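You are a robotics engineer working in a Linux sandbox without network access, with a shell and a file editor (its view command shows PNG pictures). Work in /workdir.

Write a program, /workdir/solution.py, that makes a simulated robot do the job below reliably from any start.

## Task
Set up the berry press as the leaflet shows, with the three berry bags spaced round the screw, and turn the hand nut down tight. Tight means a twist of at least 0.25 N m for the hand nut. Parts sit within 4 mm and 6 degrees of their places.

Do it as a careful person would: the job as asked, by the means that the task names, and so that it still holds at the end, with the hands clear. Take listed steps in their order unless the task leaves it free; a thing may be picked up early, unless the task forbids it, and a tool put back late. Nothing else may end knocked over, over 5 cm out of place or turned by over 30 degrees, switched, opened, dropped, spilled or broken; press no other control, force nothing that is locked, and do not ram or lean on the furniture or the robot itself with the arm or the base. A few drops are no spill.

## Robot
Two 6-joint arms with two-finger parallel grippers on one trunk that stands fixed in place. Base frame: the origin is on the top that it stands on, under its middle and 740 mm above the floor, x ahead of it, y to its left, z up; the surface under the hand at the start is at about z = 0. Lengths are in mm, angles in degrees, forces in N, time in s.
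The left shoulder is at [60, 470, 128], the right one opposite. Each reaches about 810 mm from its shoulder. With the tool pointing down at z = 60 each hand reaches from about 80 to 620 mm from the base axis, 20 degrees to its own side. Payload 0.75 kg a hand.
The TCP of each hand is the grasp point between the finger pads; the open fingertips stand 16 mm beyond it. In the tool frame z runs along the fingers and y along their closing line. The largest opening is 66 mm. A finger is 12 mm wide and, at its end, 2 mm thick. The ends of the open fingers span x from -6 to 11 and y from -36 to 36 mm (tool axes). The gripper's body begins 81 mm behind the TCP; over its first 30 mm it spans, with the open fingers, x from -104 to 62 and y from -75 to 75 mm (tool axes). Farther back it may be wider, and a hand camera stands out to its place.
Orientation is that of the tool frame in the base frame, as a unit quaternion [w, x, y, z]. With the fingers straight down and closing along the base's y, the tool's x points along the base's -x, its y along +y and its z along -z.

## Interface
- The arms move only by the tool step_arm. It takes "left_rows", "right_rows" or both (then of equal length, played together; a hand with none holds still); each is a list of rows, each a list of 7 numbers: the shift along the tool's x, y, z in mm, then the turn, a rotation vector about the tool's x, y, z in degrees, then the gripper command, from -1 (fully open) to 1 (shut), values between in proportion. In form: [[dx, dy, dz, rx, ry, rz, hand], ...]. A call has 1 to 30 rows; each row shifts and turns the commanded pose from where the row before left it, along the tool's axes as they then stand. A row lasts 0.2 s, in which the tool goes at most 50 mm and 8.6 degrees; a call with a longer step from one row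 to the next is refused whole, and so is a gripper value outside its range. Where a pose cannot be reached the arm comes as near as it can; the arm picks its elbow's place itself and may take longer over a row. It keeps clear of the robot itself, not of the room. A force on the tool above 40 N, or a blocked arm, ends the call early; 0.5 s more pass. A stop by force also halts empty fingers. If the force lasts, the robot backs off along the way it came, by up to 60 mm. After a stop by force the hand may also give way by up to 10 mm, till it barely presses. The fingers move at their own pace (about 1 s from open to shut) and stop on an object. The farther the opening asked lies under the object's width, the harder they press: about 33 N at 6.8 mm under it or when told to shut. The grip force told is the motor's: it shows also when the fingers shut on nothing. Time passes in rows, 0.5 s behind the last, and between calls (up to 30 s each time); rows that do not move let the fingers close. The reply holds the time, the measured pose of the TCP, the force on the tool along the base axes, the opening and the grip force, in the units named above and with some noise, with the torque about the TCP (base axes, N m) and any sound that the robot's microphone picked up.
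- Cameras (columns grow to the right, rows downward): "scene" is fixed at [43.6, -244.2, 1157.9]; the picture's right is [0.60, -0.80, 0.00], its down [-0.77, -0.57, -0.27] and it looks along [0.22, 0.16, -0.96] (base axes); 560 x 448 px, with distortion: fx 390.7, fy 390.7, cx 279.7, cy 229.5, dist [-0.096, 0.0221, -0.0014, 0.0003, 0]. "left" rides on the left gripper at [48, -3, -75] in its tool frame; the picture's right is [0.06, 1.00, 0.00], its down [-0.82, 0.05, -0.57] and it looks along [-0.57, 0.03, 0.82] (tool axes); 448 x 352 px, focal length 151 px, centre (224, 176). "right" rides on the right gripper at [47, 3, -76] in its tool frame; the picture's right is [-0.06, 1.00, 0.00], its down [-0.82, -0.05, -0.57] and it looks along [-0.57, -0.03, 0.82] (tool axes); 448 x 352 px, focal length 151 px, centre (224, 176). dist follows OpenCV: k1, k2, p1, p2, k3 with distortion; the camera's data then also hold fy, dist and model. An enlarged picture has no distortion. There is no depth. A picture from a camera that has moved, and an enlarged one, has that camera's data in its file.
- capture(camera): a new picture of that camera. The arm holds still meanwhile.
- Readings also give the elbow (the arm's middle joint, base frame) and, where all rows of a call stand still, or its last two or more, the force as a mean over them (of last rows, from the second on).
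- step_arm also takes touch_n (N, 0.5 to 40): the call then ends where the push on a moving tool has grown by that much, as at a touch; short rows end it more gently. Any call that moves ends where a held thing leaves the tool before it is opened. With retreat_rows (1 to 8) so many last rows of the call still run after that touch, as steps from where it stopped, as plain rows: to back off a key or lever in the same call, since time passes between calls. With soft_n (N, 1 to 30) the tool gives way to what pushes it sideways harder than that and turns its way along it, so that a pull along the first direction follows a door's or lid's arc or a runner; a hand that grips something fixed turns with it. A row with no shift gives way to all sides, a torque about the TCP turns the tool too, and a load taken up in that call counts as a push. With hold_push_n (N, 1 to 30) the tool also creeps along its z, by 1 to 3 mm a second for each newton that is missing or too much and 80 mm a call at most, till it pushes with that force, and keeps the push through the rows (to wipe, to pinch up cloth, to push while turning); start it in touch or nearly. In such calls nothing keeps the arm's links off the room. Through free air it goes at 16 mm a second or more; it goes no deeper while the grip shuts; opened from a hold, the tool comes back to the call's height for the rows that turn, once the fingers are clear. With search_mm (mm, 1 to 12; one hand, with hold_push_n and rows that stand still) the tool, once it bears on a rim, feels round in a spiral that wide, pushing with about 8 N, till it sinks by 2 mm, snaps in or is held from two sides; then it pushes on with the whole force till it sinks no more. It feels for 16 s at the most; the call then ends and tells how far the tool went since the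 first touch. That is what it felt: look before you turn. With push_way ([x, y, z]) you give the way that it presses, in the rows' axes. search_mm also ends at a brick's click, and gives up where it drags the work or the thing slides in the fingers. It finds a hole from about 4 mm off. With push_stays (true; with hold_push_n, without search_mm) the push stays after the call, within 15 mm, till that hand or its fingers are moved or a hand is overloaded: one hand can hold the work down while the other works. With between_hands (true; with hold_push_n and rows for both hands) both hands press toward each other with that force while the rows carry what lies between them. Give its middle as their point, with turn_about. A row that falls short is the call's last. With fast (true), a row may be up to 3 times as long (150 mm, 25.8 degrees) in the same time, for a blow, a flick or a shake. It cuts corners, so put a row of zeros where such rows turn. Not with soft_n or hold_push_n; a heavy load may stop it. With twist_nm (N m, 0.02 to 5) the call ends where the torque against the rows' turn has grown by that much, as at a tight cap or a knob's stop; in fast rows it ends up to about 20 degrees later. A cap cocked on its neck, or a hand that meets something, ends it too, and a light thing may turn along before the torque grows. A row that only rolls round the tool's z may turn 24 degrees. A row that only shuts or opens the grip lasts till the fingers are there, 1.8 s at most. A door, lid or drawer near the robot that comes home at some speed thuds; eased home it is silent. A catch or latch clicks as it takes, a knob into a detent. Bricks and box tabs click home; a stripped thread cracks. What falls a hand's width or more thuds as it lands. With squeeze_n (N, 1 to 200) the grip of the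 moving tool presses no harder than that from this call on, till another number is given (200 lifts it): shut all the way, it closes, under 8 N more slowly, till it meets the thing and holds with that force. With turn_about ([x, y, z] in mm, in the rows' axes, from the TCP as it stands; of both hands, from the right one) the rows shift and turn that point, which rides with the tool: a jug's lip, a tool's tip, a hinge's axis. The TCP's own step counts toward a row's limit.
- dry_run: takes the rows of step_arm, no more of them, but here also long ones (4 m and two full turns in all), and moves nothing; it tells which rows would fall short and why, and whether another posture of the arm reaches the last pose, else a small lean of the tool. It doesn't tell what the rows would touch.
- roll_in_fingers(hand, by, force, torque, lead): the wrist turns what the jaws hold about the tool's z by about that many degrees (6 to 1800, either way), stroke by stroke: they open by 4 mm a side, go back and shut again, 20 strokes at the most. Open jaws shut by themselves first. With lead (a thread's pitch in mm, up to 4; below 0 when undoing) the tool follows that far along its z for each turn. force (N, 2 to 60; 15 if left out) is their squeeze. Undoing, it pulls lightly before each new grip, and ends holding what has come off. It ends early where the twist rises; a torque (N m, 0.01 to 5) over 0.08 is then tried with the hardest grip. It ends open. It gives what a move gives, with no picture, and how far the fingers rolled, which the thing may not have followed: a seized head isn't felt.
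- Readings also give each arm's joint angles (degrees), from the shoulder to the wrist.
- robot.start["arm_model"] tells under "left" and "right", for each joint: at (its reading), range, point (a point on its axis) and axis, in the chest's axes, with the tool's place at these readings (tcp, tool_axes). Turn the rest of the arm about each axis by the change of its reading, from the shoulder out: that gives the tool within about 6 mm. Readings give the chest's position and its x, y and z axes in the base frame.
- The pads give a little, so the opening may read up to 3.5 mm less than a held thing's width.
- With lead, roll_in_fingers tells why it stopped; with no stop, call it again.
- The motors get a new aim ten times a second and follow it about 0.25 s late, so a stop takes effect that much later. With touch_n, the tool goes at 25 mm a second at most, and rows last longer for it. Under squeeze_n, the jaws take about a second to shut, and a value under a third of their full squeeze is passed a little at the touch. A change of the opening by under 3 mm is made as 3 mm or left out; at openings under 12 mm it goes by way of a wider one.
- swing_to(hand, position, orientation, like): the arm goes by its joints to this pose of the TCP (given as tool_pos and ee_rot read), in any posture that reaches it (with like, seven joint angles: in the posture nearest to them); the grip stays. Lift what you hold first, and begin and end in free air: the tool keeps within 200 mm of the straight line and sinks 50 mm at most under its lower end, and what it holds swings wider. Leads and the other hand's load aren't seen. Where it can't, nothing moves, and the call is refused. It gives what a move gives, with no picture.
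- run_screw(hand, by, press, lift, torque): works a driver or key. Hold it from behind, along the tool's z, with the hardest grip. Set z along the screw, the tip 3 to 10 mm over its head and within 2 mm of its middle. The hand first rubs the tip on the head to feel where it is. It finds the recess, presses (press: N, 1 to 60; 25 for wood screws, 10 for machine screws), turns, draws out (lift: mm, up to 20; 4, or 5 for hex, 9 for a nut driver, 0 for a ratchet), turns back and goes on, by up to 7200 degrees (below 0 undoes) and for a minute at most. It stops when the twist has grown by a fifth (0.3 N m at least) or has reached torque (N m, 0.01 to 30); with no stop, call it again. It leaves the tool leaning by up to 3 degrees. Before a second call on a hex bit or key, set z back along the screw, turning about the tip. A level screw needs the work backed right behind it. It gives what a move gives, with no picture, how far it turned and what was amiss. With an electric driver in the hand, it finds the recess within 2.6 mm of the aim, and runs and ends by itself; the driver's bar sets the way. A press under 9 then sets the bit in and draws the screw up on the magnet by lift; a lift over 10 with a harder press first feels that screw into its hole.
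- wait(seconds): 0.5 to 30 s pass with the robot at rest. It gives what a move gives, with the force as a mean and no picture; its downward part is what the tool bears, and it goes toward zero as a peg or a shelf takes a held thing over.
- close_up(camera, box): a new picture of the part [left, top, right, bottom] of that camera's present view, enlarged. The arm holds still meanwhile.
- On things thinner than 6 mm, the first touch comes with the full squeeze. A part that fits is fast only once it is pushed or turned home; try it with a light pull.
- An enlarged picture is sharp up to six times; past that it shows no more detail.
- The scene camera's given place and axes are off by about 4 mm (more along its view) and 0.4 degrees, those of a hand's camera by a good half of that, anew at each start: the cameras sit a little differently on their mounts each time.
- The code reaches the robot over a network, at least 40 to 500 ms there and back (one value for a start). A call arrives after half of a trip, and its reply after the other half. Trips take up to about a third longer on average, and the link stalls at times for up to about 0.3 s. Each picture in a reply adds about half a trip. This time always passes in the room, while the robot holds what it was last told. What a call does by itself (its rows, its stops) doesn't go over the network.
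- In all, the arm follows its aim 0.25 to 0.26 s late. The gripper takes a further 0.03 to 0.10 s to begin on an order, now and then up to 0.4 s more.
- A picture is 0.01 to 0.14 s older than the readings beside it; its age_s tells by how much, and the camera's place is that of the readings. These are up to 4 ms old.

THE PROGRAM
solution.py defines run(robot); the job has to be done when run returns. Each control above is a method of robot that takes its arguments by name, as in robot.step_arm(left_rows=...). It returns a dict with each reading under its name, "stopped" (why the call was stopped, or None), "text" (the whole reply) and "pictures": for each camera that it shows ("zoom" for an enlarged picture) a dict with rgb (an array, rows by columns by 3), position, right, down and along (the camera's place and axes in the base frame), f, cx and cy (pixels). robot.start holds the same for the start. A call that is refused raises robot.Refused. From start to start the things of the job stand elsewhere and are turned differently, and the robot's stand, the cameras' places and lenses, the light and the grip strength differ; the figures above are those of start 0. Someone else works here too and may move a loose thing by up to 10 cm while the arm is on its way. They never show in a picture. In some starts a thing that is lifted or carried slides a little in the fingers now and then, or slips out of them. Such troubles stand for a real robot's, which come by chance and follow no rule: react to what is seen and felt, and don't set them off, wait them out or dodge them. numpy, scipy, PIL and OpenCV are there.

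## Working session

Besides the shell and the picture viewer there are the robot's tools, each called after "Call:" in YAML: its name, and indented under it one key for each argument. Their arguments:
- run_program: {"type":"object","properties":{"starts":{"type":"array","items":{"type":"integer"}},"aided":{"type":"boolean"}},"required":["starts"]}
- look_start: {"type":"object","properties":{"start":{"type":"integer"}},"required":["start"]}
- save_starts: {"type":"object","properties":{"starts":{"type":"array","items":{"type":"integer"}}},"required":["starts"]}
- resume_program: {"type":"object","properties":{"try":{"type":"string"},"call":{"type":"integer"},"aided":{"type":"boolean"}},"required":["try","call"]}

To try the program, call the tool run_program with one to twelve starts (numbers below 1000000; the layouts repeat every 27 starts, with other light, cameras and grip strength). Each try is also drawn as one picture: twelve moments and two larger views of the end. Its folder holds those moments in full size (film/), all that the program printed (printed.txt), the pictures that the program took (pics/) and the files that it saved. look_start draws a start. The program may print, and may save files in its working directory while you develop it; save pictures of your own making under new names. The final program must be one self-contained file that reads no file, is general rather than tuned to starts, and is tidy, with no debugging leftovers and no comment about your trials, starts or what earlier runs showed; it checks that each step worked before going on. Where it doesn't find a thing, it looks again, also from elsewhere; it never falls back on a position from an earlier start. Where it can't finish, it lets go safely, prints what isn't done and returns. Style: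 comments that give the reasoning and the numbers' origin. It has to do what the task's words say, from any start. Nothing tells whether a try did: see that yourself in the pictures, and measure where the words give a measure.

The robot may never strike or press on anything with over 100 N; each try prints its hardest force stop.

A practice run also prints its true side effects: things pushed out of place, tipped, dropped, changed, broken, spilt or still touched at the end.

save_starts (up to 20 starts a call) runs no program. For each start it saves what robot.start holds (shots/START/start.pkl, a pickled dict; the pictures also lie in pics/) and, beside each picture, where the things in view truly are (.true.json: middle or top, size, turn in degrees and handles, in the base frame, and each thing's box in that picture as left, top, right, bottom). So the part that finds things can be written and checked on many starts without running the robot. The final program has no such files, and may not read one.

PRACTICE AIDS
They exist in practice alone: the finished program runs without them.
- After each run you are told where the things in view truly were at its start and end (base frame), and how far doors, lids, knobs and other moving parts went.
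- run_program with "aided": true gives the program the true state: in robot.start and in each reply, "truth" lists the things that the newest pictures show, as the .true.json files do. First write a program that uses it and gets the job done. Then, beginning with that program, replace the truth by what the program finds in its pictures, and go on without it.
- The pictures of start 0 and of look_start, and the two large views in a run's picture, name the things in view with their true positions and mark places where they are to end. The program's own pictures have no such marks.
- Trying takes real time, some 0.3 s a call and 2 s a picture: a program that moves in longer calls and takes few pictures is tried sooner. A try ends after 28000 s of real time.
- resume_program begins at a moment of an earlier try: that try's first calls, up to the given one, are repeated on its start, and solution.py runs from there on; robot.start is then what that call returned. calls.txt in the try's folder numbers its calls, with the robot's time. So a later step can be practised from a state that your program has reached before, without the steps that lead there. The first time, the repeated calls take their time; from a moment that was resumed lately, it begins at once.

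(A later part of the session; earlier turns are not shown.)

```bash
cd /workdir; cat src/c_vision.py src/d_arm.py
```

```text
# ---------------------------------------------------------------- seeing

def camera_pose(picture):
    pose = at(*picture['position'])
    left, _, right = np.linalg.svd(np.c_[picture['right'], picture['down'], picture['along']])
    pose[:3, :3] = left @ right
    return pose


def zoom_box(picture, pixel, half_width):
    """The box of the picture's own proportions round a pixel, within the sharp sixfold zoom."""
    size = np.array(picture['rgb'].shape[1::-1])
    half = np.clip(half_width / size[0], 1 / 12, 1 / 2) * size
    pixel = np.clip(pixel, half, size - half)
    return [int(round(value)) for value in (*(pixel - half), *(pixel + half))]


def edge_field(image, width):
    """Edge directions as (cos, sin) of twice their normal's angle, so that either contrast counts
    alike and an edge of a few grey levels nearly as much as a strong one. It is spread by `width`
    pixels, and what is the same all round (the wood's grain) is taken off."""
    gx, gy = (cv2.Sobel(image, -1, *order) / 8 for order in ((1, 0), (0, 1)))
    field = np.dstack([(gx * gx - gy * gy).sum(2), 2 * (gx * gy).sum(2)])
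    field /= (gx * gx + gy * gy).sum(2)[..., None] + 3.0 ** 2
    return cv2.GaussianBlur(field, (0, 0), width) - cv2.blur(field, (int(width * 12) | 1,) * 2)


class View:
    """An undistorted picture, its camera's pose, and the fingers that stand in it."""

    def __init__(self, picture, pose, fingers=()):
        self.rgb, self.f, self.pose, self.fingers = picture['rgb'], picture['f'], pose, fingers
        self.centre = np.array([picture['cx'], picture['cy']]) - 0.5    # in array indices
        self.size = np.array(self.rgb.shape[1::-1])

    def smooth(self):
        return cv2.GaussianBlur(self.rgb.astype(np.float32), (0, 0), 0.8)

    def local(self, points):
        return (points - self.pose[:3, 3]) @ self.pose[:3, :3]

    def project(self, points):
        local = self.local(points)
        return local[..., :2] / local[..., 2:].clip(min=1) * self.f + self.centre

    def sample(self, image, points):
        """The values of a picture of this view at rows of points."""
        return cv2.remap(image, np.float32(self.project(points)), None, cv2.INTER_LINEAR)

    def ray(self, pixel):
        return self.pose[:3, :3] @ np.r_[(pixel - self.centre) / self.f, 1]

    def shows(self, points, own=(), others=()):
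        """Which points are in the picture and not hidden. A part's own solids are shrunk, so that
        its surface counts as seen; others are swollen, so that their edges aren't taken for its."""
        pixels, eye = self.project(points), self.pose[:3, 3]
        seen = (pixels > 3).all(1) & (pixels < self.size - 4).all(1) & (self.local(points)[:, 2] > 15)
        for solids, swell in ((self.fingers, 1.5), (own, -0.5), (others, 0.8)):
            for solid in solids if seen.any() else ():
                rays, middle = unit(points[seen] - eye), solid.middle - eye
                if len(rays) and middle @ middle - (rays @ middle).max() ** 2 < (solid.radius + 2) ** 2:
                    seen[seen] = ~solid.hides(points[seen], eye, swell)
        return seen

    def outline(self, shape, pose, others=()):
        """A part's visible edge points, their pixels, and the edges' normals in the picture."""
        edges = shape.outline(carry(inv(pose), self.pose[:3, 3]))
        points, along = carry(pose, edges[:, :3]), edges[:, 3:] @ pose[:3, :3].T
        seen = self.shows(points, [solid.moved(pose) for solid in shape.solids], others)
        seen &= norm(np.cross(along, unit(points - self.pose[:3, 3])), axis=1) > 0.25   # not end on
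        pixels = self.project(points[seen])
        along = unit(self.project(points[seen] + 0.01 * along[seen]) - pixels)
        return points[seen], pixels, along[:, ::-1] * [1, -1]


def nearest_edges(image, pixels, normals, reach):
    """How far along each normal the likeliest edge lies, and its step in grey levels per pixel."""
    steps = np.arange(-np.ceil(reach) - 1, np.ceil(reach) + 1.1, 0.5)
    sideways = (normals[:, ::-1] * [1, -1])[:, None, None] * np.arange(-2, 3)[:, None]
    grid = (pixels[:, None, None] + normals[:, None, None] * steps[:, None, None] + sideways).astype(np.float32)
    profile = cv2.remap(image, grid.reshape(len(pixels), -1, 2), None, cv2.INTER_CUBIC, borderMode=cv2.BORDER_REPLICATE)
    profile = profile.reshape(len(pixels), len(steps), 5, 3).mean(2)
    slope = norm(profile[:, 2:] - profile[:, :-2], axis=2)
    before, here, after, steps = slope[:, :-2], slope[:, 1:-1], slope[:, 2:], steps[2:-2]
    merit = (here >= after) * (here > before) * np.sqrt(here) * np.exp(-(steps / reach) ** 2)
    best = np.arange(len(pixels)), merit.argmax(1)
    fraction = (before - after)[best] / np.minimum((before - 2 * here + after)[best], -1e-9)
    return steps[best[1]] + 0.25 * fraction.clip(-1, 1), here[best] * (merit[best] > 0)


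FAINT = 2.4     # grey levels per pixel: about what the table's grain and the cameras' noise give


def fit(shape, pose, views, spread, reaches=(4, 2.5, 1.5, 1), others=(), frame=None):
    """Moves a part till its edges lie on those in the pictures.

    `spread` tells how far it may be off in each of the six freedoms, along the axes of `frame`
    (the base's axes at the part, if left out); `reaches` how many mm to search in each round.
    Returns the pose, the share of visible edge points that were met, and their number."""
    frame = at(*pose[:3, 3]) if frame is None else frame
    rest, step, stiffness = inv(frame) @ pose, np.zeros(6), 1 / np.array(spread, float) ** 2
    views = [(view, view.smooth()) for view in views if len(view.outline(shape, pose, others)[0]) > 5]
    met = np.zeros(0)
    for reach in reaches:
        marks = []
        for view, image in views:
            points, pixels, normals = view.outline(shape, pose, others)
            if len(points):
                scale = view.f / np.median(view.local(points)[:, 2])       # pixels per mm
                span = max(reach * scale, 2.0)
                offset, slope = nearest_edges(image, pixels, normals, span)
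                marks.append((view, carry(inv(pose), points), pixels + normals * offset[:, None], normals,
                              slope / (slope + 3 * FAINT) * (slope > FAINT), span, scale))
        for _ in range(4):
            matrix, vector, met = np.diag(stiffness), step * stiffness, np.zeros(0)
            for view, points, targets, normals, trust, span, scale in marks:
                points = carry(pose, points)
                local = view.local(points)
                miss = ((view.project(points) - targets) * normals).sum(1)
                pull = np.c_[normals, -(normals * local[:, :2]).sum(1) / local[:, 2]] * view.f / local[:, 2:]
                pull = pull @ view.pose[:3, :3].T @ frame[:3, :3]
                slopes = np.c_[pull, np.cross(carry(inv(frame), points) - step[:3], pull) * DEG]
                weight = trust / (1 + (3.5 * miss / span) ** 2) ** 2
                matrix = matrix + slopes.T @ (slopes * weight[:, None])
                vector = vector + slopes.T @ (weight * miss)
                met = np.r_[met, (abs(miss) < max(1.0, 0.5 * scale)) & (trust > 0)]
            step = step - np.linalg.solve(matrix, vector)
            pose = frame @ from_step(step) @ rest
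    return pose, met.sum() / (len(met) + 5), len(met)


def slide(shape, poses, view, reach, others=()):
    """Swings each of several guesses about the camera, by up to `reach` mm, to where its outline
    matches the picture best. Returns them with the best match first."""
    eye, found = view.pose[:3, 3], []
    span = int(reach * view.f / max(view.local(poses[0][:3, 3])[2], 60)) + 1
    field = np.pad(edge_field(view.smooth(), max(1.5, span / 40)), ((span, span), (span, span), (0, 0)))
    for pose in poses:
        _, pixels, normals = view.outline(shape, pose, others)
        if len(pixels):
            match = np.zeros((2 * span + 1,) * 2, np.float32)
            for (u, v), (a, b) in zip(pixels.round().astype(int), normals):
                match += field[v:v + 2 * span + 1, u:u + 2 * span + 1] @ np.float32([a * a - b * b, 2 * a * b])
            shift = np.array(np.unravel_index(match.argmax(), match.shape))[::-1] - span
            swing = np.cross(unit(view.ray(pixels.mean(0))), unit(view.ray(pixels.mean(0) + shift))) / DEG
            found.append((match.max() / (len(pixels) + 10), at(*eye) @ from_step(np.r_[0, 0, 0, swing]) @ at(*-eye) @ pose))
    return [pose for _, pose in sorted(found, key=lambda pair: -pair[0])]


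def redness(rgb):
    """Near 1 on the red enamel, near 0 on wood: wood has green well above blue and near its red."""
    red, green, blue = np.moveaxis(rgb.astype(np.float32) + 4, -1, 0)
    return np.clip((np.log(red / green) - 1.0 * np.log(green / blue).clip(min=0) - 0.3) / 0.3, 0, 1)


def pinkness(rgb):
    """Near 1 on the bags: they have far more red than green, but about as much blue."""
    red, green, blue = np.moveaxis(np.log(rgb + 4.0), -1, 0)
    return (np.clip((0.2 - green + blue) / 0.15, 0, 1) * np.clip((red - green - 0.12) / 0.1, 0, 1)
            * np.clip((0.95 - red + blue) / 0.2, 0, 1))


def greyness(rgb):
    """Near 1 on bright steel and paper, under a warm or a cold light."""
    red, green, blue = np.moveaxis(np.log(rgb + 4.0), -1, 0)
    return (np.clip((0.6 - abs(red - blue)) / 0.2, 0, 1) * np.clip((0.25 - red + green) / 0.1, 0, 1)
            * np.clip((green - 4.1) / 0.3, 0, 1))


def turn_to_lugs(pose, views, others, span):
    """Turns the hoop, by up to `span`, to where its lugs shine: they have more blue than what lies beside them."""
    yaws = np.arange(-span, span + 0.1, 0.5)
    points = np.array([carry(pose @ rz(yaw), box((-94, -88, -81, 81, 88, 94), (-7, 0, 7), (HOOP_TOP,))) for yaw in yaws])
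    shine = 10 - abs(yaws) / span       # where no lug shows, it stays as it is
    for view in views:
        seen = view.shows(points.reshape(-1, 3), others=others).reshape(-1, 6, 3).all(2)
        blue = view.sample(view.smooth()[..., 2], points).reshape(-1, 6, 3)
        shine += (seen * (blue[..., 1] - blue[..., ::2].max(2) - 10).clip(0, 60)).sum(1)
    return pose @ rz(yaws[np.convolve(shine, np.ones(7), 'same').argmax()])


def match(kind, guess, views, spread, others, frame):
    """Fits a part from a guess that is within a few mm. Returns how sure that is, and the pose."""
    shape = SHAPES[kind]
    if kind == 'hoop':
        guess = turn_to_lugs(guess, views, others, 15)
    # A wide search may be caught by edges beside the part, a narrow one may not reach it.
    pose, share, count = max((fit(shape, guess, views, spread, reaches, others, frame) for reaches in ((5, 3, 2, 1.2, 0.8), (2, 1.5, 1.2, 0.8))),
                             key=lambda result: result[1])
    if kind == 'bag':       # too lumpy for its outline to be met closely
        points, colours = carry(pose, np.vstack([ring(17, z, 12) for z in (10, 25, 40)])), np.zeros((0, 3))
        for view in views:
            u, v = view.project(points[view.shows(points, others=others)]).round().astype(int).T
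            colours = np.vstack([colours, view.rgb[v, u]])
        share = (share + pinkness(colours).sum() / (len(colours) + 2)) / 2
    return share * min(1, count / 20), pose


def locate(thing, view, others, reach=14):
    """Where a thing at rest is, if within `reach` of where it was taken to be, and how sure that is."""
    eye, spread = view.pose[:3, 3], [4, 4, 2.5] + ([0.4, 0.4, 5] if lean(thing.pose) < 5 else [3, 3, 5])
    guesses = [thing.pose]
    yaws = range(-45, 45, 9) if thing.kind == 'nut' else [0]     # slipping fingers leave the nut at any angle
    for swung in slide(thing.shape, [thing.pose @ rz(yaw) for yaw in yaws], view, reach, others)[:1]:
        ray, yaw = carry(swung, thing.shape.middle) - eye, np.clip(bearing((inv(thing.pose) @ swung)[:, 0]), yaws[0], yaws[-1])
        guesses.append(at(*eye + ray * (thing.middle[2] - eye[2]) / ray[2] - thing.middle) @ thing.pose @ rz(yaw))
    return max((match(thing.kind, guess, [view], spread, others, at(*carry(guess, thing.shape.middle))) for guess in guesses),
               key=lambda pair: pair[0])


def locate_astray(kind, seat, views, others):
    """Where a part is that has missed its seat, and how sure that is: beside it, on top of it, or askew."""
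    guesses = [seat, at(z=16) @ seat] + [at(z=9) @ seat @ rz(side) @ ry(7) @ rz(-side) for side in range(0, 360, 60)]
    guesses = [locate(Thing(kind, guess), view, others, 18)[1] for guess in guesses for view in views[:2]]
    spread = [6, 6, 4] + [1 if kind == 'bag' else 6] * 3
    return max((match(kind, guess, views, spread, others, at(*carry(guess, SHAPES[kind].middle))) for guess in guesses),
               key=lambda pair: pair[0], default=(0, seat))


def locate_held(thing, view, pad):
    """Where a thing in the fingers is, and how sure that is. The jaws fix only its place along their
    closing line: it may have slid in the plane between them, and swung about that line through `pad`."""
    # A bag's lumps tell nothing of a swing, and little else; the hoop may droop from its narrow wall.
    lumpy = thing.kind == 'bag'
    spread = [3, 0.7, 3, 3 if thing.kind == 'hoop' else 1, 1 if lumpy else 4, 1]
    field, found = edge_field(view.smooth(), 2.5), []
    shifts = box(range(-12, 13, 2), (0,), range(-8, 19, 2)) @ pad[:3, :3].T
    for swing in (0,) if lumpy else range(-32, 33, 4):
        pose = pad @ ry(swing) @ inv(pad) @ thing.pose
        points, _, normals = view.outline(thing.shape, pose)
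        if len(points):
            a, b = normals.T
            merit = (view.sample(field, points + shifts[:, None]) * np.c_[a * a - b * b, 2 * a * b]).sum((1, 2))
            found.append((merit.max() / (len(points) + 10), at(*shifts[merit.argmax()]) @ pose))
    guesses = [thing.pose] + [pose for _, pose in sorted(found, key=lambda pair: -pair[0])[:3]]
    fits = [match(thing.kind, guess, [view], spread, (), pad) for guess in guesses]
    # Mostly it has stayed as it was, so a fit that takes it far has to be clearly better.
    return max(fits, key=lambda pair: pair[0] - 0.008 * min(7, norm(to_step(inv(pad) @ pair[1] @ inv(thing.pose) @ pad))))


# ---------------------------------------------------------------- the arms

# The links and ranges are those of robot.start["arm_model"], without its fixed third joint.
SHOULDER = {'left': at(60, 470, 128), 'right': at(60, -470, 128)}
OTHER = {'left': 'right', 'right': 'left'}
ELBOW, FOREARM, HAND = (59.55, 0, 300), 300, 199.7
# Kept well inside the ranges, and off the stretched elbow and the straight wrist.
LOWEST = np.array([-130, -95, 24, -160, 14, -167])
HIGHEST = np.array([130, 63, 165, 160, 119, 167])
PARKED = np.array([0, -50, 112, 0, 95, 0.0])     # folded up over its own base
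OPEN = 66.0
SHAKE = np.array([0.4, 0, -1.0, 0.5, 0.9, 0.5])     # just breaks each joint loose; elbow and wrist cancel


def links(shoulder, q):
    """The poses of elbow, wrist and tool."""
    elbow = shoulder @ rz(q[0]) @ ry(q[1]) @ at(*ELBOW) @ ry(q[2])
    wrist = elbow @ at(z=FOREARM) @ rz(q[3]) @ ry(q[4])
    return elbow, wrist, wrist @ rz(q[5]) @ at(z=HAND)


def forward(shoulder, q):
    return links(shoulder, q)[2]


def inverse(shoulder, pose):
    """The joint angles for a tool pose, with the elbow up. Out of reach, the elbow is stretched."""
    pose = inv(shoulder) @ pose
    wrist = pose[:3, 3] - HAND * pose[:3, 2]
    upper, kink = norm(ELBOW), np.arctan2(ELBOW[0], ELBOW[2])
    bend = np.arccos(np.clip((wrist @ wrist - upper ** 2 - FOREARM ** 2) / (2 * upper * FOREARM), -1, 1))
    pitch = np.arctan2(norm(wrist[:2]), wrist[2]) - np.arctan2(FOREARM * np.sin(bend), upper + FOREARM * np.cos(bend))
    q = bearing(wrist), (pitch - kink) / DEG, (bend + kink) / DEG
    rest = (rz(q[0]) @ ry(q[1] + q[2]))[:3, :3].T @ pose[:3, :3]
    return np.array([*q, bearing(rest[:2, 2]), lean(rest), bearing([-rest[2, 0], rest[2, 1]])])


def allowed(q):
    """Within the ranges, with the wrist not so near the shoulder's axis that it would whirl round."""
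    reach = (ry(q[1]) @ at(*ELBOW) @ ry(q[2]))[0] @ [0, 0, FOREARM, 1]
    return bool((q > LOWEST).all() and (q < HIGHEST).all() and reach > 70)


def straight(shoulder, start, goal, step=12):
    """Joint angles along a straight move of the tool from one pose to another."""
    move = to_step(inv(start) @ goal)
    count = int(max(norm(move[:3]) / step, norm(move[3:]) / 4)) + 1
    return [inverse(shoulder, start @ from_step(move * k / count)) for k in range(count + 1)]


def slack(q):
    """How far a joint's aim must lead it to keep it going down (first row) or up in angle, as
    measured in free air. Shoulder and elbow lift the arm's weight when their angle goes down."""
    shoulder = 1.5 + 1.4 * (ry(q[1]) @ at(*ELBOW))[0, 3] / 300
    return np.array([[-0.12, -max(shoulder, 0.6), -0.7, -0.12, -0.25, -0.12], [0.12, -0.15, 0.0, 0.12, 0.25, 0.12]])


class Arm:
    """One arm with its camera. Joint angles are the true ones: readings plus calibrated offsets."""

    def __init__(self, robot, side):
        self.robot, self.side, self.reply = robot, side, robot.start
        self.wide = robot.start['pictures'][side]
        self.shoulder, self.offset = SHOULDER[side], np.zeros(6)
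        self.told_mount = inv(self.told_pose()) @ camera_pose(self.wide)
        self.mount = self.told_mount
        self.opening = OPEN
        self.aim_at(self.told_pose())

    def aim_at(self, pose):
        """Notes the commanded pose, and the joint readings that the motors aim at with it."""
        self.commanded, self.aim = pose, inverse(SHOULDER[self.side], pose)

    def told_pose(self):
        w, x, y, z = self.reply[self.side + '_ee_rot']
        pose = at(*self.reply[self.side + '_tool_pos'])
        pose[:3, :3] = Rotation.from_quat([x, y, z, w]).as_matrix()
        return pose

    @property
    def q(self):
        return inverse(SHOULDER[self.side], self.told_pose()) + self.offset

    @property
    def pose(self):
        return forward(self.shoulder, self.q)

    @property
    def gap(self):
        return self.reply[self.side + '_finger_gap']

    @property
    def twist(self):
        return self.reply[self.side + '_wrist_torque'][2]

    def look(self, point, radius):
        """An enlarged picture round a point. The joints creep, so the picture's own pose is used."""
        local = carry(inv(self.pose @ self.mount), point)
        scale = self.wide['f'] / max(local[2], 20)
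        return self.look_box(zoom_box(self.wide, local[:2] * scale + [self.wide['cx'], self.wide['cy']], 1.27 * radius * scale))

    def look_at(self, thing, margin):
        """An enlarged picture of as much of a thing as the camera can see, and so many mm round it."""
        view = View(self.wide, None)
        view.reading, view.gap = self.q - self.offset, self.gap
        points, pixels, _ = self.place_view(view).outline(thing.shape, thing.pose)
        if not len(points):
            raise Trouble(f'the {thing.kind} is out of sight')
        margins = margin * view.f / view.local(points)[:, 2:]
        low, high = (pixels - margins).min(0), (pixels + margins).max(0)
        return self.look_box(zoom_box(self.wide, (low + high) / 2, ((high - low) / view.size).max() * view.size[0] / 2))

    def look_box(self, corners):
        picture = self.robot.close_up(camera=self.side, box=corners)['pictures']['zoom']
        view = View(picture, None)
        view.reading, view.gap = inverse(SHOULDER[self.side], camera_pose(picture) @ inv(self.told_mount)), self.gap
        return self.place_view(view)

    def place_view(self, view):
        view.tool = forward(self.shoulder, view.reading + self.offset)
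        view.pose = view.tool @ self.mount
        view.fingers = [solid.moved(view.tool) for solid in finger_solids(view.gap)]
        return view

    def synchronise(self):
        """Rows count from the commanded pose, which no reading tells; swing_to sets it outright."""
        pose = self.told_pose()
        x, y, z, w = Rotation.from_matrix(pose[:3, :3]).as_quat()
        with suppress(self.robot.Refused):
            self.reply = self.robot.swing_to(hand=self.side, position=pose[:3, 3].tolist(), orientation=[w, x, y, z],
                                             like=list(self.reply[self.side + '_joint angles']))
            self.aim_at(pose)

    def send(self, aims, **options):
        """Plays joint aims, one row each, or more where a row would be too long. The robot takes rows
        to 0.1 mm and 0.01 degrees, so they are rounded here and the next row makes up for it."""
        rows, reached = [], [self.commanded]
        for start, goal in zip([self.aim] + aims, aims):
            for count in itertools.count(1):
                poses = [forward(SHOULDER[self.side], start + (goal - start) * k / count) for k in range(count + 1)]
                steps = [to_step(inv(a) @ b) for a, b in zip(poses, poses[1:])]
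                if all(norm(step[:3]) < 49 and norm(step[3:]) < 8.5 for step in steps):
                    break
            for pose in poses[1:]:
                step = [round(float(value), digits) for value, digits in zip(to_step(inv(reached[-1]) @ pose), (1, 1, 1, 2, 2, 2))]
                rows.append(step + [1 - 2 * self.opening / OPEN])
                reached.append(reached[-1] @ from_step(step))
        for first in range(0, len(rows), 30):
            self.reply = self.robot.step_arm(**{self.side + '_rows': rows[first:first + 30]}, **options)
            if self.reply['stopped'] or 'out of reach' in self.reply['text']:
                self.aim_at(self.told_pose())       # a stop sets the commanded pose to the measured one
                raise Trouble(f"the {self.side} arm was stopped: {self.reply['stopped'] or 'out of reach'}")
        self.commanded, self.aim = reached[-1], aims[-1]

    def follow(self, path, pace=1.0, **options):
        """Goes through a list of joint angles, starting and ending gently, with the aims leading
        each joint by its slack. Pace 1 is 200 mm or 37 degrees a second."""
        path = np.array([self.q, *path])
        dense = [path[0]]
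        for a, b in zip(path, path[1:]):
            count = int(abs(b - a).max() / 4) + 1
            dense += [a + (b - a) * (k + 1) / count for k in range(count)]
        dense, poses = np.array(dense), [forward(self.shoulder, q) for q in dense]
        steps = np.array([to_step(inv(a) @ b) for a, b in zip(poses, poses[1:])])
        rows = np.max([norm(steps[:, :3], axis=1) / 40, norm(steps[:, 3:], axis=1) / 7.4, abs(np.diff(dense, axis=0)).max(1) / 9], 0)
        way = np.r_[0, np.cumsum(rows / pace + 1e-9)]
        count = int(np.ceil(way[-1] + min(1.5, way[-1])))
        speed = np.minimum(np.minimum(np.arange(count), np.arange(count)[::-1]) * 0.35 + 0.4, 1)
        stops = np.cumsum(speed) / speed.sum() * way[-1]
        lead, last, aims = self.aim + self.offset - path[0], path[0], []
        for q in np.transpose([np.interp(stops, way, angles) for angles in dense.T]):
            down, up = slack(q)
            moves = abs(q - last) > 0.12
            lead = np.where(moves, np.where(q > last, up, down), lead)
            last = np.where(moves, q, last)
            aims.append(q + lead - self.offset)
        self.send(aims, **options)

    def line(self, *goals, pace=1.0):
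        """Takes the tool through these poses in straight moves."""
        self.follow([q for a, b in zip((self.pose, *goals), goals) for q in straight(self.shoulder, a, b)[1:]], pace)

    def miss(self, goal, point):
        """How far a point that rides with the tool is from where the goal would have it."""
        return carry(self.pose, point) - carry(goal, point)

    def come_down(self, goal, point):
        """The joints stick and slip by a millimetre or two, so small corrections only make them hunt.
        Instead the last stretch down is repeated, with the aim shifted against the miss."""
        shift = np.zeros(3)
        for count in range(7):
            if count:
                self.line(at(*shift + [0, 0, 12]) @ goal, at(*shift) @ goal, pace=0.25)
            else:
                self.line(goal, pace=0.4)
            miss = self.miss(goal, point)
            log('    miss', miss)  #DBG
            if norm(miss[:2]) < 2 + count / 4 and abs(miss[2]) < 2.5 + count / 4:
                return
            if miss[2] > 9:     # far more than the joints ever stick
                break
            shift -= 0.6 * miss.clip(-5, 5)
        raise Trouble(f'the {self.side} hand does not get down to its grip')

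    def dip(self, goal, point, depth):
        """Takes a point down through the place where the goal has it, to within a millimetre. A dying
        shake settles the other joints till the shoulder's arc leads there; then the shoulder alone moves."""
        mouth, shift = carry(goal, point), np.zeros(3)
        down = np.array([0, 1, 0, 0, 0, 0]) / norm((mouth - self.shoulder[:3, 3])[:2]) / DEG      # by 1 mm
        self.follow([inverse(self.shoulder, goal) - 11 * down], 0.25)
        for count in range(8):
            q = inverse(self.shoulder, at(*shift) @ goal)
            centre = q + slack(q).mean(0) - self.offset
            centre[1] = self.q[1] + slack(q)[:, 1].mean() - self.offset[1] if count == 0 else self.aim[1]
            self.send([centre + SHAKE * share for share in (1, -0.85, 0.7, -0.55, 0.4, -0.25, 0.1, 0)])
            height = self.miss(goal, point)[2]
            ahead = (carry(forward(self.shoulder, self.q + height * down), point) - mouth)[:2]
            log('    miss', np.r_[ahead, height])  #DBG
            if norm(ahead) < 0.6 + 0.07 * count:
                break
            shift[:2] -= ahead / (count + 2)
        centre[1] = self.q[1] + slack(q)[1, 1] - self.offset[1]
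        self.send([centre + down * way for way in np.linspace(0, height + depth, 5)])

    def set_opening(self, opening, squeeze=None):
        self.opening = opening
        self.send([self.aim], **({} if squeeze is None else {'squeeze_n': squeeze}))
```

```bash
cd /workdir; cat src/e_world.py src/g_survey.py
```

```text
# ---------------------------------------------------------------- keeping clear

def octagon(width, top):
    return carry(rz(22.5), np.vstack([ring(width / 2 / np.cos(22.5 * DEG), z, 8) for z in (0, top)]))


# The camera post between the arms, and each arm's base plate, column, shoulder and wiring box.
POST = [Solid(octagon(110, 110)), Solid(np.vstack([box((-45, 30), (-30, 30), (100,)), box((-150, 30), (-30, 30), (900,))]))]
BASES = [Solid(corners + [*shoulder[:2, 3], 0]) for shoulder in SHOULDER.values()
         for corners in (octagon(203, 7), octagon(134, 82), octagon(116, 150), box((-200, -60), (-65, 65), (0, 70)))]


def walls(things=()):
    """The room's walls may begin just behind the table, and 140 mm beyond its sides."""
    sides = [max([640] + [sign * thing.middle[1] + 160 for thing in things]) for sign in (-1, 1)]
    return [Solid(box(xs, ys, (0, 900))) for xs, ys in (((755, 900), (-900, 900)), ((-300, 900), (-sides[0], -1000)),
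                                                       ((-300, 900), (sides[1], 1000)))]


def parked_arm(side):
    x, y = SHOULDER[side][:2, 3]
    return Solid(box((x - 250, x + 170), (y - 90, y + 90), (240, 560)))


class Space:
    """The room that one arm has, with its fingers at some opening and perhaps a load (points in
    the tool frame) between them."""

    def __init__(self, arm, solids, gap=OPEN, load=()):
        self.shoulder, self.solids = arm.shoulder, list(solids) + POST + BASES + [parked_arm(OTHER[arm.side])]
        self.balls = np.vstack([gripper_balls(gap), np.c_[np.reshape(load, (-1, 3)), np.zeros(len(load))]])
        self.middles = np.array([solid.middle for solid in self.solids])
        self.radii = np.array([solid.radius for solid in self.solids])

    def elbow_room(self, tool):
        """The robot lets its gripper come no nearer to its own base than 175 to 200 mm, as dry runs tell."""
        return norm(carry(tool, [0, 0, -90]) - [*self.shoulder[:2, 3], 60]) - 180

    def clearance(self, q, enough=40.0):
        """The least distance from the table and the solids, up to `enough`."""
        elbow, wrist, tool = links(self.shoulder, q)
        forearm = elbow[:3, 3] + (wrist - elbow)[:3, 3] * np.linspace(0, 1, 7)[:, None]
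        points = np.vstack([carry(tool, self.balls[:, :3]), forearm])
        radii = np.r_[self.balls[:, 3], np.full(7, 42.0)]
        least = min(enough, (points[:, 2] - radii).min(), max(self.elbow_room(tool), 3))
        apart = np.sqrt(((points ** 2).sum(1)[:, None] - 2 * points @ self.middles.T + (self.middles ** 2).sum(1)).clip(min=0))
        apart -= radii[:, None] + self.radii
        for k in np.flatnonzero(apart.min(0) < least):
            near = apart[:, k] < least
            if near.any():
                least = min(least, np.maximum(self.solids[k].distance(points[near]) - radii[near], apart[near, k]).min())
        return least

    def free(self, q, margin):
        return allowed(q) and self.clearance(q, margin) >= margin

    def way_out(self, q, margin):
        """Postures that lift the tool straight up out of a tight place, as far as that gains room."""
        way, tool, room, useful = [q], forward(self.shoulder, q), self.clearance(q, margin), 1
        while room < margin - 1 and len(way) < 12:
            q = inverse(self.shoulder, at(z=12 * len(way)) @ tool)
            new = self.clearance(q, margin)
            if not allowed(q) or abs(q - way[-1]).max() > 15 or new < room - 1.5:
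                break
            way.append(q)
            if new > room + 1:
                room, useful = new, len(way)
        return way[:useful]

    def route(self, start, goal):
        """Joint angles that lead from start to goal, with as wide a margin as can be had."""
        for margin in (28, 18, 10):
            out, back = self.way_out(start, margin), self.way_out(goal, margin)
            between = self.connect(out[-1], back[-1], margin)
            if between is not None:
                return out[1:] + between + back[::-1]
        raise Trouble('no free way for the arm')

    def connect(self, start, goal, margin):
        """The postures between start and goal: none, those of a lifted arm, or those of two random
        trees that grow till they meet. Near either end, the room that there is there will do."""
        ends = [(forward(self.shoulder, q)[:3, 3], min(margin, self.clearance(q) - 3)) for q in (start, goal)]
        chance, sweep = np.random.default_rng(0), np.array([1, 1, 1, 0.5, 0.5, 0.25])

        def passable(a, b):
            count = int(abs((b - a) * sweep).max() / 1.5) + 1
            for q in a + (b - a) * chance.permutation(np.arange(1, count + 1) / count)[:, None]:
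                place = forward(self.shoulder, q)[:3, 3]
                need = min(margin, *(room + 0.25 * norm(place - end) for end, room in ends))
                if self.clearance(q, need) < need or not (allowed(q) or abs(q - start).max() < 8):
                    return False
            return True

        def lifted(q, by):
            return np.r_[q[0], max(q[1] - by, min(q[1], -45)), q[2:]]

        detours = [[]] + [[lifted((start + goal) / 2, by)] for by in (8, 16)]
        detours += [[lifted(start, a), lifted(goal, b)] for a, b in sorted(itertools.product((0, 8, 18, 35), repeat=2), key=sum)[1:]]
        for detour in detours:
            path = [start, *detour, goal]
            if all(passable(a, b) for a, b in zip(path, path[1:])):
                return detour
        trees = [[start]], [[goal]]     # each node is kept as the whole way to it
        for k in range(1500):
            own, other = trees[k % 2], trees[1 - k % 2]
            target = chance.uniform(np.minimum(start, goal) - 50, np.maximum(start, goal) + 50)
            way = min(own, key=lambda way: norm((way[-1] - target) * sweep))
            node = way[-1] + (target - way[-1]) * min(1, chance.uniform(4, 30) / norm((target - way[-1]) * sweep))
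            if passable(way[-1], node):
                own.append(way + [node])
                back = min(other, key=lambda way: norm((way[-1] - node) * sweep))
                if passable(node, back[-1]):
                    path = (own[-1] + back[::-1])[::1 - 2 * (k % 2)]
                    for i in range(len(path)):      # cut the corners that can be cut
                        while i + 2 < len(path) and passable(path[i], path[i + 2]):
                            del path[i + 1]
                    return path[1:-1]
        return None


# ---------------------------------------------------------------- finding the parts

def features(view, solids):
    """Per pixel: what an edge there would mean if it were level (cos and sin of twice its bearing)
    or upright, how pink and how grey it is, and last how much the pixel counts."""
    image = view.smooth()
    gx, gy = (cv2.Sobel(image, -1, *order) / 8 for order in ((1, 0), (0, 1)))
    power = (gx * gx + gy * gy).sum(2)
    angle = np.arctan2(2 * (gx * gy).sum(2), (gx * gx - gy * gy).sum(2)) / 2
    u, v = np.meshgrid(*((np.arange(size) - centre) / view.f for size, centre in zip(view.size, view.centre)))
    rays = unit(np.dstack([u, v, np.ones_like(u)]) @ view.pose[:3, :3].T)
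    # An edge in the picture stands for a plane through the camera; these are the planes' normals.
    x, y, z = np.moveaxis(unit(np.dstack([np.cos(angle), np.sin(angle), -u * np.cos(angle) - v * np.sin(angle)]) @ view.pose[:3, :3].T), 2, 0)
    edges = np.dstack([(y * y - x * x) / (1 - z * z), -2 * x * y / (1 - z * z), 1 - 2 * z * z / (1.001 - rays[..., 2] ** 2)])
    edges = np.float32(edges * (power / (power + 3.0 ** 2))[..., None])
    edges = cv2.GaussianBlur(edges, (0, 0), 1.2) - cv2.blur(edges, (21, 21))
    pink, grey = pinkness(image), greyness(image)
    coarse = rays[2::4, 2::4]
    table = view.pose[:3, 3] + coarse * view.pose[2, 3] / (-coarse[..., 2:]).clip(min=0.05)
    seen = view.shows(table.reshape(-1, 3), others=solids).reshape(table.shape[:2])
    weight = cv2.resize(cv2.erode(np.float32(seen), np.ones((3, 3))), view.size) * (-rays[..., 2] - 0.3).clip(0, 0.5) * 2
    return np.float32(np.dstack([edges, pink, grey, np.ones_like(pink)]) * weight[..., None])


class Volume:
    """The features of many pictures, laid onto level planes over the table and averaged. A real edge
    falls on the same cell from all sides, so even a stave of the table's own colour stands out."""
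    LEVELS = np.array([1, 8, 15, 23, 33, 45, 56, 67, 78, 90, 102, 108])
    CELL, CORNER, CELLS, RIM = 2, np.array([-130, -700]), (480, 700), 120

    def __init__(self, views, solids):
        sums = np.zeros((len(self.LEVELS), *self.CELLS, 6), np.float32)
        for view in views:
            layers = features(view, solids)
            lens = np.array([[view.f, 0, view.centre[0]], [0, view.f, view.centre[1]], [0, 0, 1]]) @ inv(view.pose)[:3]
            for total, z in zip(sums, self.LEVELS):
                cells = np.array([[0, self.CELL, self.CORNER[0]], [self.CELL, 0, self.CORNER[1]], [0, 0, z], [0, 0, 1]])
                total += cv2.warpPerspective(layers, lens @ cells, self.CELLS[::-1], flags=cv2.INTER_LINEAR | cv2.WARP_INVERSE_MAP)
        self.layers = np.pad(np.moveaxis(sums[..., :5] / (sums[..., 5:] + 1.5), 3, 1), [(0, 0)] * 2 + [(self.RIM, self.RIM)] * 2)

    def match(self, shape, pose):
        """How well a part in this attitude fits, for every place on the table."""
        edges = shape.edges[::len(shape.edges) // 130 + 1]
        x, y, z = (edges[:, 3:] @ pose[:3, :3].T).T
        marks = [(point, layer, weight / len(edges)) for layer, weights in enumerate((x * x - y * y, 2 * x * y, z * z))
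                 for point, weight in zip(edges[:, :3], weights) if abs(weight) > 0.3]
        score = np.zeros(self.CELLS, np.float32)
        for point, layer, weight in marks + [(tint[:3], int(tint[3]), tint[4]) for tint in shape.tints]:
            point = carry(pose, point)
            i, j = (point[:2] / self.CELL).round().astype(int) + self.RIM
            cells = self.layers[abs(self.LEVELS - point[2]).argmin(), layer, i:i + self.CELLS[0], j:j + self.CELLS[1]]
            cv2.scaleAdd(cells, weight, score, score)
        return score

    def peaks(self, kind, attitudes, count, others):
        """The likeliest poses that other things leave room for, with their scores."""
        best, which = np.zeros(self.CELLS, np.float32), np.zeros(self.CELLS, int)
        for k, attitude in enumerate(attitudes):
            score = self.match(SHAPES[kind], attitude)
            which[score > best] = k
            best = np.maximum(best, score)
        cells = np.argwhere((best == cv2.dilate(best, np.ones((9, 9)))) & (best > 0))
        peaks = ((best[i, j], at(*self.CORNER + [i * self.CELL, j * self.CELL]) @ attitudes[which[i, j]])
                 for i, j in cells[np.argsort(-best[tuple(cells.T)])[:100]])
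        return list(itertools.islice((peak for peak in peaks if possible(Thing(kind, peak[1]), others)), count))


def turns(period, step, attitude=np.eye(4)):
    return [rz(yaw) @ attitude for yaw in np.arange(-period / 2, period / 2, step)]


# Big and plain things first: what has been found is no longer mistaken for something else.
ATTITUDES = {'leaflet': turns(50, 2.5), 'rack': turns(180, 2), 'plate': turns(1, 1), 'ram': turns(1, 1),
             'hoop': turns(180, 6), 'nut': turns(90, 7.5), 'bag': turns(1, 1), 'stave': turns(180, 10)}
# A stave may also lie flat, on edge, or with its tenon up on another one; a bag on its side.
FALLEN = {'stave': [turns(360, 4, at(z=z) @ tip @ at(z=-54))
                    for z, tip in ((7, ry(90)), (16.5, rx(90)), (18, ry(77)), (25, ry(69)))],
          'bag': [[attitude] for attitude in turns(360, 20, at(z=21.5) @ ry(95) @ at(z=-25))]}
ON_TABLE, ANYHOW = [6, 6, 1, 0.2, 0.2, 6], [6, 6, 4, 6, 6, 6]
TABLE = Solid(box((-110, 770), (-590, 690), (-50, 300)))
CLEAR, SURE, DOUBTFUL = 0.68, 0.62, 0.36     # real parts meet 0.7 to 0.95 of their edge points, the wood's grain 0.2 to 0.45


def solids_of(things):
    return [solid for thing in things for solid in thing.solids]


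def possible(thing, others):
    """Whether a thing could be there: on the table, and not in the room that another takes up."""
    for other in others:
        for a, b in ((thing, other), (other, thing)) if norm(thing.middle - other.middle) < 300 else ():
            points = carry(a.pose, np.vstack([a.shape.edges[:, :3], a.shape.tints[a.shape.tints[:, 4] > 0, :3]]))
            if np.any([solid.distance(points) < -2 for solid in b.solids], 0).mean() > 0.03:
                return False
    return TABLE.distance(thing.pose[:3, 3]) < 0 and all(solid.distance(thing.middle) > 0 for solid in POST + BASES)


def weigh(kind, score, pose, views, others):
    """Fits a guess in the pictures that show it best. Returns how sure it is, and the thing."""
    shape, solids = SHAPES[kind], solids_of(others) + POST + BASES
    if not possible(Thing(kind, pose), others):
        return 0.0, None
    middle = carry(pose, shape.middle)
    near = sorted((view for view in views if view.shows(middle[None])[0]), key=lambda view: norm(view.pose[:3, 3] - middle))[:9]
    near.sort(key=lambda view: -len(view.outline(shape, pose, solids)[0]) * view.f / norm(view.pose[:3, 3] - middle))
    if kind == 'hoop':
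        pose = turn_to_lugs(pose, near, solids, 90)
    pose = fit(shape, pose, near[:5], ON_TABLE if lean(pose) < 5 else ANYHOW, (4, 3, 2, 1.5), solids, at(*middle))[0]
    # Far from the pan the calibration leaves a millimetre or two, so each picture may shift it that much.
    shares, counts = np.array([fit(shape, pose, [view], [0.5] * 3 + [0.1] * 3, (2, 1.5), solids)[1:] for view in near[:5]] + [(0, 1)]).T
    share = (shares * (counts + 5)).sum() / (counts.sum() + 4)
    # The lumpy bags and the leaflet are told by their colour: they score over 1.1, all else under 0.9.
    # A bag's outline tells how it stands or lies: 0.6 to 0.9 of it is met in the right attitude. A wrong
    # one meets 0.45, and the luckiest of the many lying ones 0.55.
    bag = 0.6 * min(score, 1.05) + 0.5 * (share - (0.55 if lean(pose) > 5 else 0.45))
    return {'bag': bag, 'leaflet': 0.65 * score}.get(kind, share), Thing(kind, pose)


def identify(views, known, wanted):
    """Finds so many things of each kind. Also returns the places that need a closer look."""
    found, doubts = [], []
    for fallen in (False, True):
        if len(found) == sum(wanted.values()):
            break
        # The leaflet isn't masked, as it stands behind the others.
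        volume = Volume(views, solids_of(thing for thing in known + found if thing.kind != 'leaflet') + POST + BASES)
        for kind in ATTITUDES:
            missing = wanted[kind] - sum(thing.kind == kind for thing in found)
            if not missing:
                continue
            peaks = [peak for attitudes in [ATTITUDES[kind]] + FALLEN.get(kind, []) * fallen
                     for peak in volume.peaks(kind, attitudes, missing + (4 if kind == 'stave' else 1), known + found)]
            queue = [(weigh(kind, *peak, views, known + found)[0], peak) for peak in peaks]
            while missing and queue:
                # Each find may hide or explain the next, so the best is weighed again in its turn.
                queue.sort(key=lambda entry: entry[0])
                before, peak = queue.pop()
                sureness, thing = weigh(kind, *peak, views, known + found)
                if queue and sureness < min(before, queue[-1][0]) - 0.02:
                    queue.append((sureness, peak))
                elif sureness > (CLEAR if kind in FALLEN and not fallen else SURE):
                    found.append(thing)
                    missing -= 1
                    if lean(thing.pose) > 5 or sureness < CLEAR:
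                        doubts.append((1, thing.middle))
                    log('  found', kind, '%.2f %.2f' % (peak[0], sureness), thing.middle, 'lean %.0f' % lean(thing.pose)) if lean(thing.pose) > 5 or sureness < 0.7 else 0  #DBG
                elif sureness > DOUBTFUL and fallen:
                    doubts.append((sureness, thing.middle))
    return found, [place for _, place in sorted(doubts, key=lambda doubt: -doubt[0])]


TOUR = [('back', 75), ('back', 20), ('back', -10), ('far', 5), ('far', 35), ('far', 60),
        ('near', 95), ('near', 70), ('near', 45), ('near', 22), ('near', 2), ('near', -17)]
TILES = [[x, y, x + 190, y + 149] for x, y in ((38, 0), (220, 0), (129, 95))]      # beside and between the fingers


def tour(arm, shift=0):
    """Pictures of this arm's half of the table from all round."""
    views = []
    for kind, inward in TOUR:
        if go_looking(arm, overlook(arm.side, kind, inward + shift)):
            views += [arm.look_box(tile) for tile in TILES]
    return views


def closer_looks(arm, point):
    """Up to three pictures of a place, from near by and from different sides."""
    postures, views = [q for _, q in sighting_postures(arm, point, 400)], []
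    sides = np.array([unit(carry(forward(arm.shoulder, q), arm.mount[:3, 3]) - point) for q in postures])
    merit = np.array([-abs(q - arm.q).max() / 1000 for q in postures])
    apart = np.full(len(postures), 0.6)
    for _ in range(min(3, len(postures))):
        best = (merit + apart).argmax()
        apart = np.minimum(apart, norm(sides - sides[best], axis=1))
        if go_looking(arm, postures[best]):
            views.append(arm.look(point, 110))
    return views
```

```bash
cd /workdir; cat src/h_plan.py
```

```text
# ---------------------------------------------------------------- grips and places

PAD = np.array([3, 0, 9.0])     # the middle of the fingertips' faces, in the tool frame
HOVER = 55                      # so far above a grip the fingertips clear the part, and the camera sees it


class Grip:
    """A way to hold a part: the tool's pose in the part's frame. With no tilt the fingers point down
    the part's z; with a tilt they lean toward `azimuth`, and above 0 the camera is then underneath."""

    def __init__(self, point, azimuth, tilt, width, cost=0.0, room=2.0):
        self.pose = at(*point) @ rz(azimuth) @ ry(180 - tilt) @ at(*-PAD)
        self.width, self.cost, self.room = width, cost + abs(tilt) / 10 + (tilt < 0), room
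        self.opening, self.release = min(width + 17, OPEN), np.clip(width + 10, 13, OPEN)
        self.name = (np.round(point).tolist(), azimuth, tilt)  #DBG


STEEP, FLAT = (0, 10, 20, 30, -10, -20, -30), (45, 60, 75, 90, -45, -60, -75, -90)
GRIPS = {
    # Tilted, so that the screw comes up through the hub beside the gripper's body.
    'plate': [Grip((0, 0, 13.5), 0, tilt, 25, abs(tilt - 42) / 8) for tilt in (35, 42, 50, 57)],
    'bag': [Grip((0, 0, 31), 0, tilt, 43) for tilt in STEEP + (45, -45)] + [Grip((0, 0, 26), 0, tilt, 43) for tilt in (60, 90)],
    # By the wide faces, high enough to keep the inner finger above the bags. One that lies flat shows
    # only its narrow faces, and the fingertips must stay off the table. Lower down where the top is hemmed in.
    'stave': [Grip((0, 0, 79), 90, tilt, 14) for tilt in STEEP] + [Grip((0, 0, 79), 0, tilt, 33, 6) for tilt in (0, 25, -25)]
             + [Grip((0, 0, z), 90, tilt, 14, cost) for tilt in FLAT for z, cost in ((79, 0), (52, 4))]
             + [Grip((-4.5 * np.sign(tilt), 0, z), 0, tilt, 33, cost) for tilt in FLAT for z, cost in ((72, 1), (50, 5))],
    # By the wall, where the inner finger comes between two tenons; best with a lug on the camera's side.
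    'hoop': [Grip(carry(rz(angle), [74.1, 0, 11.5]), angle + side, tilt, 4.2, 2 * (angle * side < 0), -0.5)
             for angle in (-72, -36, 36, 72) for side in (-90, 90) for tilt in (0, 10, 20, -10, -20)],
    'ram': [Grip((0, 0, 46), 0, tilt, 38) for tilt in STEEP + (40, 50)],
    'nut': [Grip((0, 0, 17), 0, tilt, 58) for tilt in (0, 7, 14, 21, 28, 40)]}
# The turns about its z that leave a part the same.
TWINS = {'plate': turns(360, 15), 'bag': turns(360, 15), 'stave': turns(360, 180), 'hoop': turns(360, 180),
         'ram': turns(360, 15), 'nut': turns(360, 90)}


class Seat:
    """Where a part is to go: its pose, how far it slides in after the first touch, and the points
    (in its own axes) that it passes on the way there. From the last of them the camera looks."""

    def __init__(self, kind, pose, depth=0.0, ways=((0, 0, 30),), in_press=True):
        self.kind, self.pose, self.depth, self.in_press = kind, pose, depth, in_press
        self.ways = [at(*pose[:3, :3] @ way) for way in ways]
        self.twins = turns(360, 15) if kind == 'nut' or not in_press else TWINS[kind]
        # All the shifts from the seat that the hand has to reach; the nut's include its strokes.
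        self.shifts = self.ways + [at(z=z) for z in np.linspace(max(ways[-1][2], HOVER), 0, 4)]
        if kind == 'nut' and in_press:
            self.shifts += [pose @ at(z=-14) @ rz(angle) @ inv(pose) for angle in (0, -35, -70, -105)]
            self.shifts.append(at(z=HOVER + 14) @ self.shifts[-1])


def seats(kind, pan):
    """The places that the leaflet shows. Bags and staves come in from outside, so the arm need not reach
    over their neighbours. A bag's middle is 35.5 mm out: 1 mm off the plate's hub, 3 mm off the staves."""
    if kind == 'bag':
        return [Seat(kind, pan @ rz(120 * k) @ at(35.5, 0, PAN_TOP + PLATE_TOP), 0, [(25, 0, 60), (4, 0, 22)]) for k in range(3)]
    if kind == 'stave':
        return [Seat(kind, pan @ rz(36 * k) @ at(SOCKET_RADIUS, 0, SOCKET_FLOOR), PAN_TOP - SOCKET_FLOOR, [(28, 0, 55), (0, 0, 32)])
                for k in range(10)]
    if kind == 'hoop':
        return [Seat(kind, pan @ at(z=SOCKET_FLOOR + STAVE_SHOULDER) @ rz(90), STAVE_TOP - STAVE_SHOULDER, [(0, 0, 70), (0, 0, 34)])]
    z = {'plate': PAN_TOP, 'ram': PAN_TOP + PLATE_TOP + BAG_TOP, 'nut': SCREW_TOP - 2.6}[kind]     # the nut: on the screw's tip
    return [Seat(kind, pan @ at(z=z), SCREW_TOP - z, [(0, 0, SCREW_TOP - z + 22)])]


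def space_among(arm, things, but=None, gap=OPEN, load=()):
    return Space(arm, solids_of(thing for thing in things if thing is not but) + walls(things), gap, load)


def strain(space, tools, least):
    """What it costs to pass these tool poses: infinite if one is out of reach or nearly touches
    something, and more the tighter it gets or the nearer the arm comes to being stretched."""
    postures = []
    for tool in tools:
        postures.append(inverse(space.shoulder, tool))
        if not allowed(postures[-1]) or abs(postures[-1] - postures[-2:][0]).max() > 55:
            return np.inf
    room = 12.0
    for q in postures:
        room = space.clearance(q, room)
        if room < least:
            return np.inf
    postures = np.array(postures)
    margin = np.minimum(postures - LOWEST, HIGHEST - postures).min(0)
    crowding = max(0, 25 - min(space.elbow_room(tool) for tool in tools))
    return ((12 - room) / 4) ** 2 + (crowding / 8) ** 2 + (((20 - margin).clip(min=0) / 12) ** 2).sum() + abs(postures[:, 5]).max() / 300


class Move:
    """One arm takes a thing, with one grip, to a seat. `start` and `end` are the thing's poses."""

    def __init__(self, cost, arm, thing, grip, start, seat, end):
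        self.cost, self.arm, self.thing, self.grip = cost, arm, thing, grip
        self.start, self.seat, self.end = start, seat, end
        self.passing = False        # whether the thing is to go on from that seat


class Planner:
    """Finds the easiest moves while nothing on the table changes. It shuns the tool poses that have failed."""

    def __init__(self, arms, things, failures=()):
        self.arms, self.things, self.failures, self.memory = arms, things, failures, {}
        self.limit = np.inf     # the most that one move may cost

    def _easiest(self, arm, grip, where, but, gap, poses, shifts):
        if (arm, grip, where) not in self.memory:
            if (arm, but, gap) not in self.memory:
                self.memory[arm, but, gap] = space_among(arm, self.things, but, gap)
            costs = [strain(self.memory[arm, but, gap], [shift @ pose @ grip.pose for shift in shifts], grip.room)
                     + 8 * sum(who is arm and norm(to_step(inv(tool) @ pose @ grip.pose)) < 22 for who, tool in self.failures)
                     for pose in poses]
            self.memory[arm, grip, where] = min(costs), poses[np.argmin(costs)]
        return self.memory[arm, grip, where]

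    def taking(self, arm, grip, thing, but=None):
        return self._easiest(arm, grip, thing, but or thing, grip.opening, [thing.pose @ twin for twin in TWINS[thing.kind]],
                             [at(z=z) for z in (HOVER, 0, 18, 36)])

    def putting(self, arm, grip, seat, but):
        return self._easiest(arm, grip, seat, None if seat.in_press else but, grip.release,
                             [seat.pose @ twin for twin in seat.twins], seat.shifts)

    def direct(self, things, seats, but=None):
        """The easiest move of one of the things to one of the seats, or None."""
        best = None
        for grip in sorted(GRIPS[seats[0].kind], key=lambda grip: grip.cost):
            for arm, thing in itertools.product(self.arms, things):
                if best and grip.cost > best.cost:
                    return best
                first, start = self.taking(arm, grip, thing, but)
                for seat in seats if first < np.inf else ():
                    second, end = self.putting(arm, grip, seat, but or thing)
                    if grip.cost + first + second < (best.cost if best else self.limit):
                        best = Move(grip.cost + first + second, arm, thing, grip, start, seat, end)
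        return best

    def spots(self, thing):
        """Free places on the table, the roomiest in the arms' common reach first."""
        grid = np.mgrid[130:500:30, -420:421:30, 20:21].reshape(3, -1).T
        solids = solids_of(other for other in self.things if other is not thing) + POST + BASES
        room = np.min([solid.distance(grid) for solid in solids], 0) - norm(np.vstack([s.corners[:, :2] for s in thing.shape.solids]), axis=1).max()
        reach = np.max([norm(grid[:, :2] - arm.shoulder[:2, 3], axis=1) for arm in self.arms], 0)
        order = np.argsort(reach.clip(min=480) - 2 * room.clip(max=60))
        return [Seat(thing.kind, at(*grid[k, :2]), in_press=False) for k in order if room[k] > 18]

    def relay(self, things, seats, stops):
        """The first of two moves, by way of one of the stops, for the other arm or another grip to go on from."""
        best = None
        for stop in stops:
            first = self.direct(things, [stop])
            second = first and self.direct([Thing(stop.kind, first.end)], seats, first.thing)
            if second and (not best or first.cost + second.cost < best.cost):
                best, first.cost, first.passing = first, first.cost + second.cost, True
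        return best

    def choose(self, things, passing, seats):
        """The next move for a step, or None. Two easy moves are better than an awkward one."""
        things = [thing for thing in things if possible(Thing(thing.kind, at(z=8) @ thing.pose), set(self.things) - {thing})]
        for self.limit in (22, 35, np.inf):
            move = self._next_move(things, passing, seats)
            if move:
                return move
        return None

    def _next_move(self, things, passing, seats):
        """Fallen staves go first, as they need much room beside their socket. Then the hardest seat is
        served, while its neighbours are still empty; if need be, by way of another socket or the table."""
        fallen = [thing for thing in things if lean(thing.pose) > 5]
        moves = [self.direct(things, [seat]) for seat in seats]
        hard, easy = ([seat for seat, move in zip(seats, moves) if (move is None) == none] for none in (True, False))
        move = hard and self.direct(passing, hard)
        move = move or (fallen and self.direct(fallen, seats))
        if not move and hard and easy and seats[0].kind == 'stave':
            move = self.relay(things, hard, easy)
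        if not move and hard and things:
            move = self.relay(things, hard, self.spots(things[0])[:12])
        return move or max((move for move in moves if move), key=lambda move: move.cost, default=None)
```

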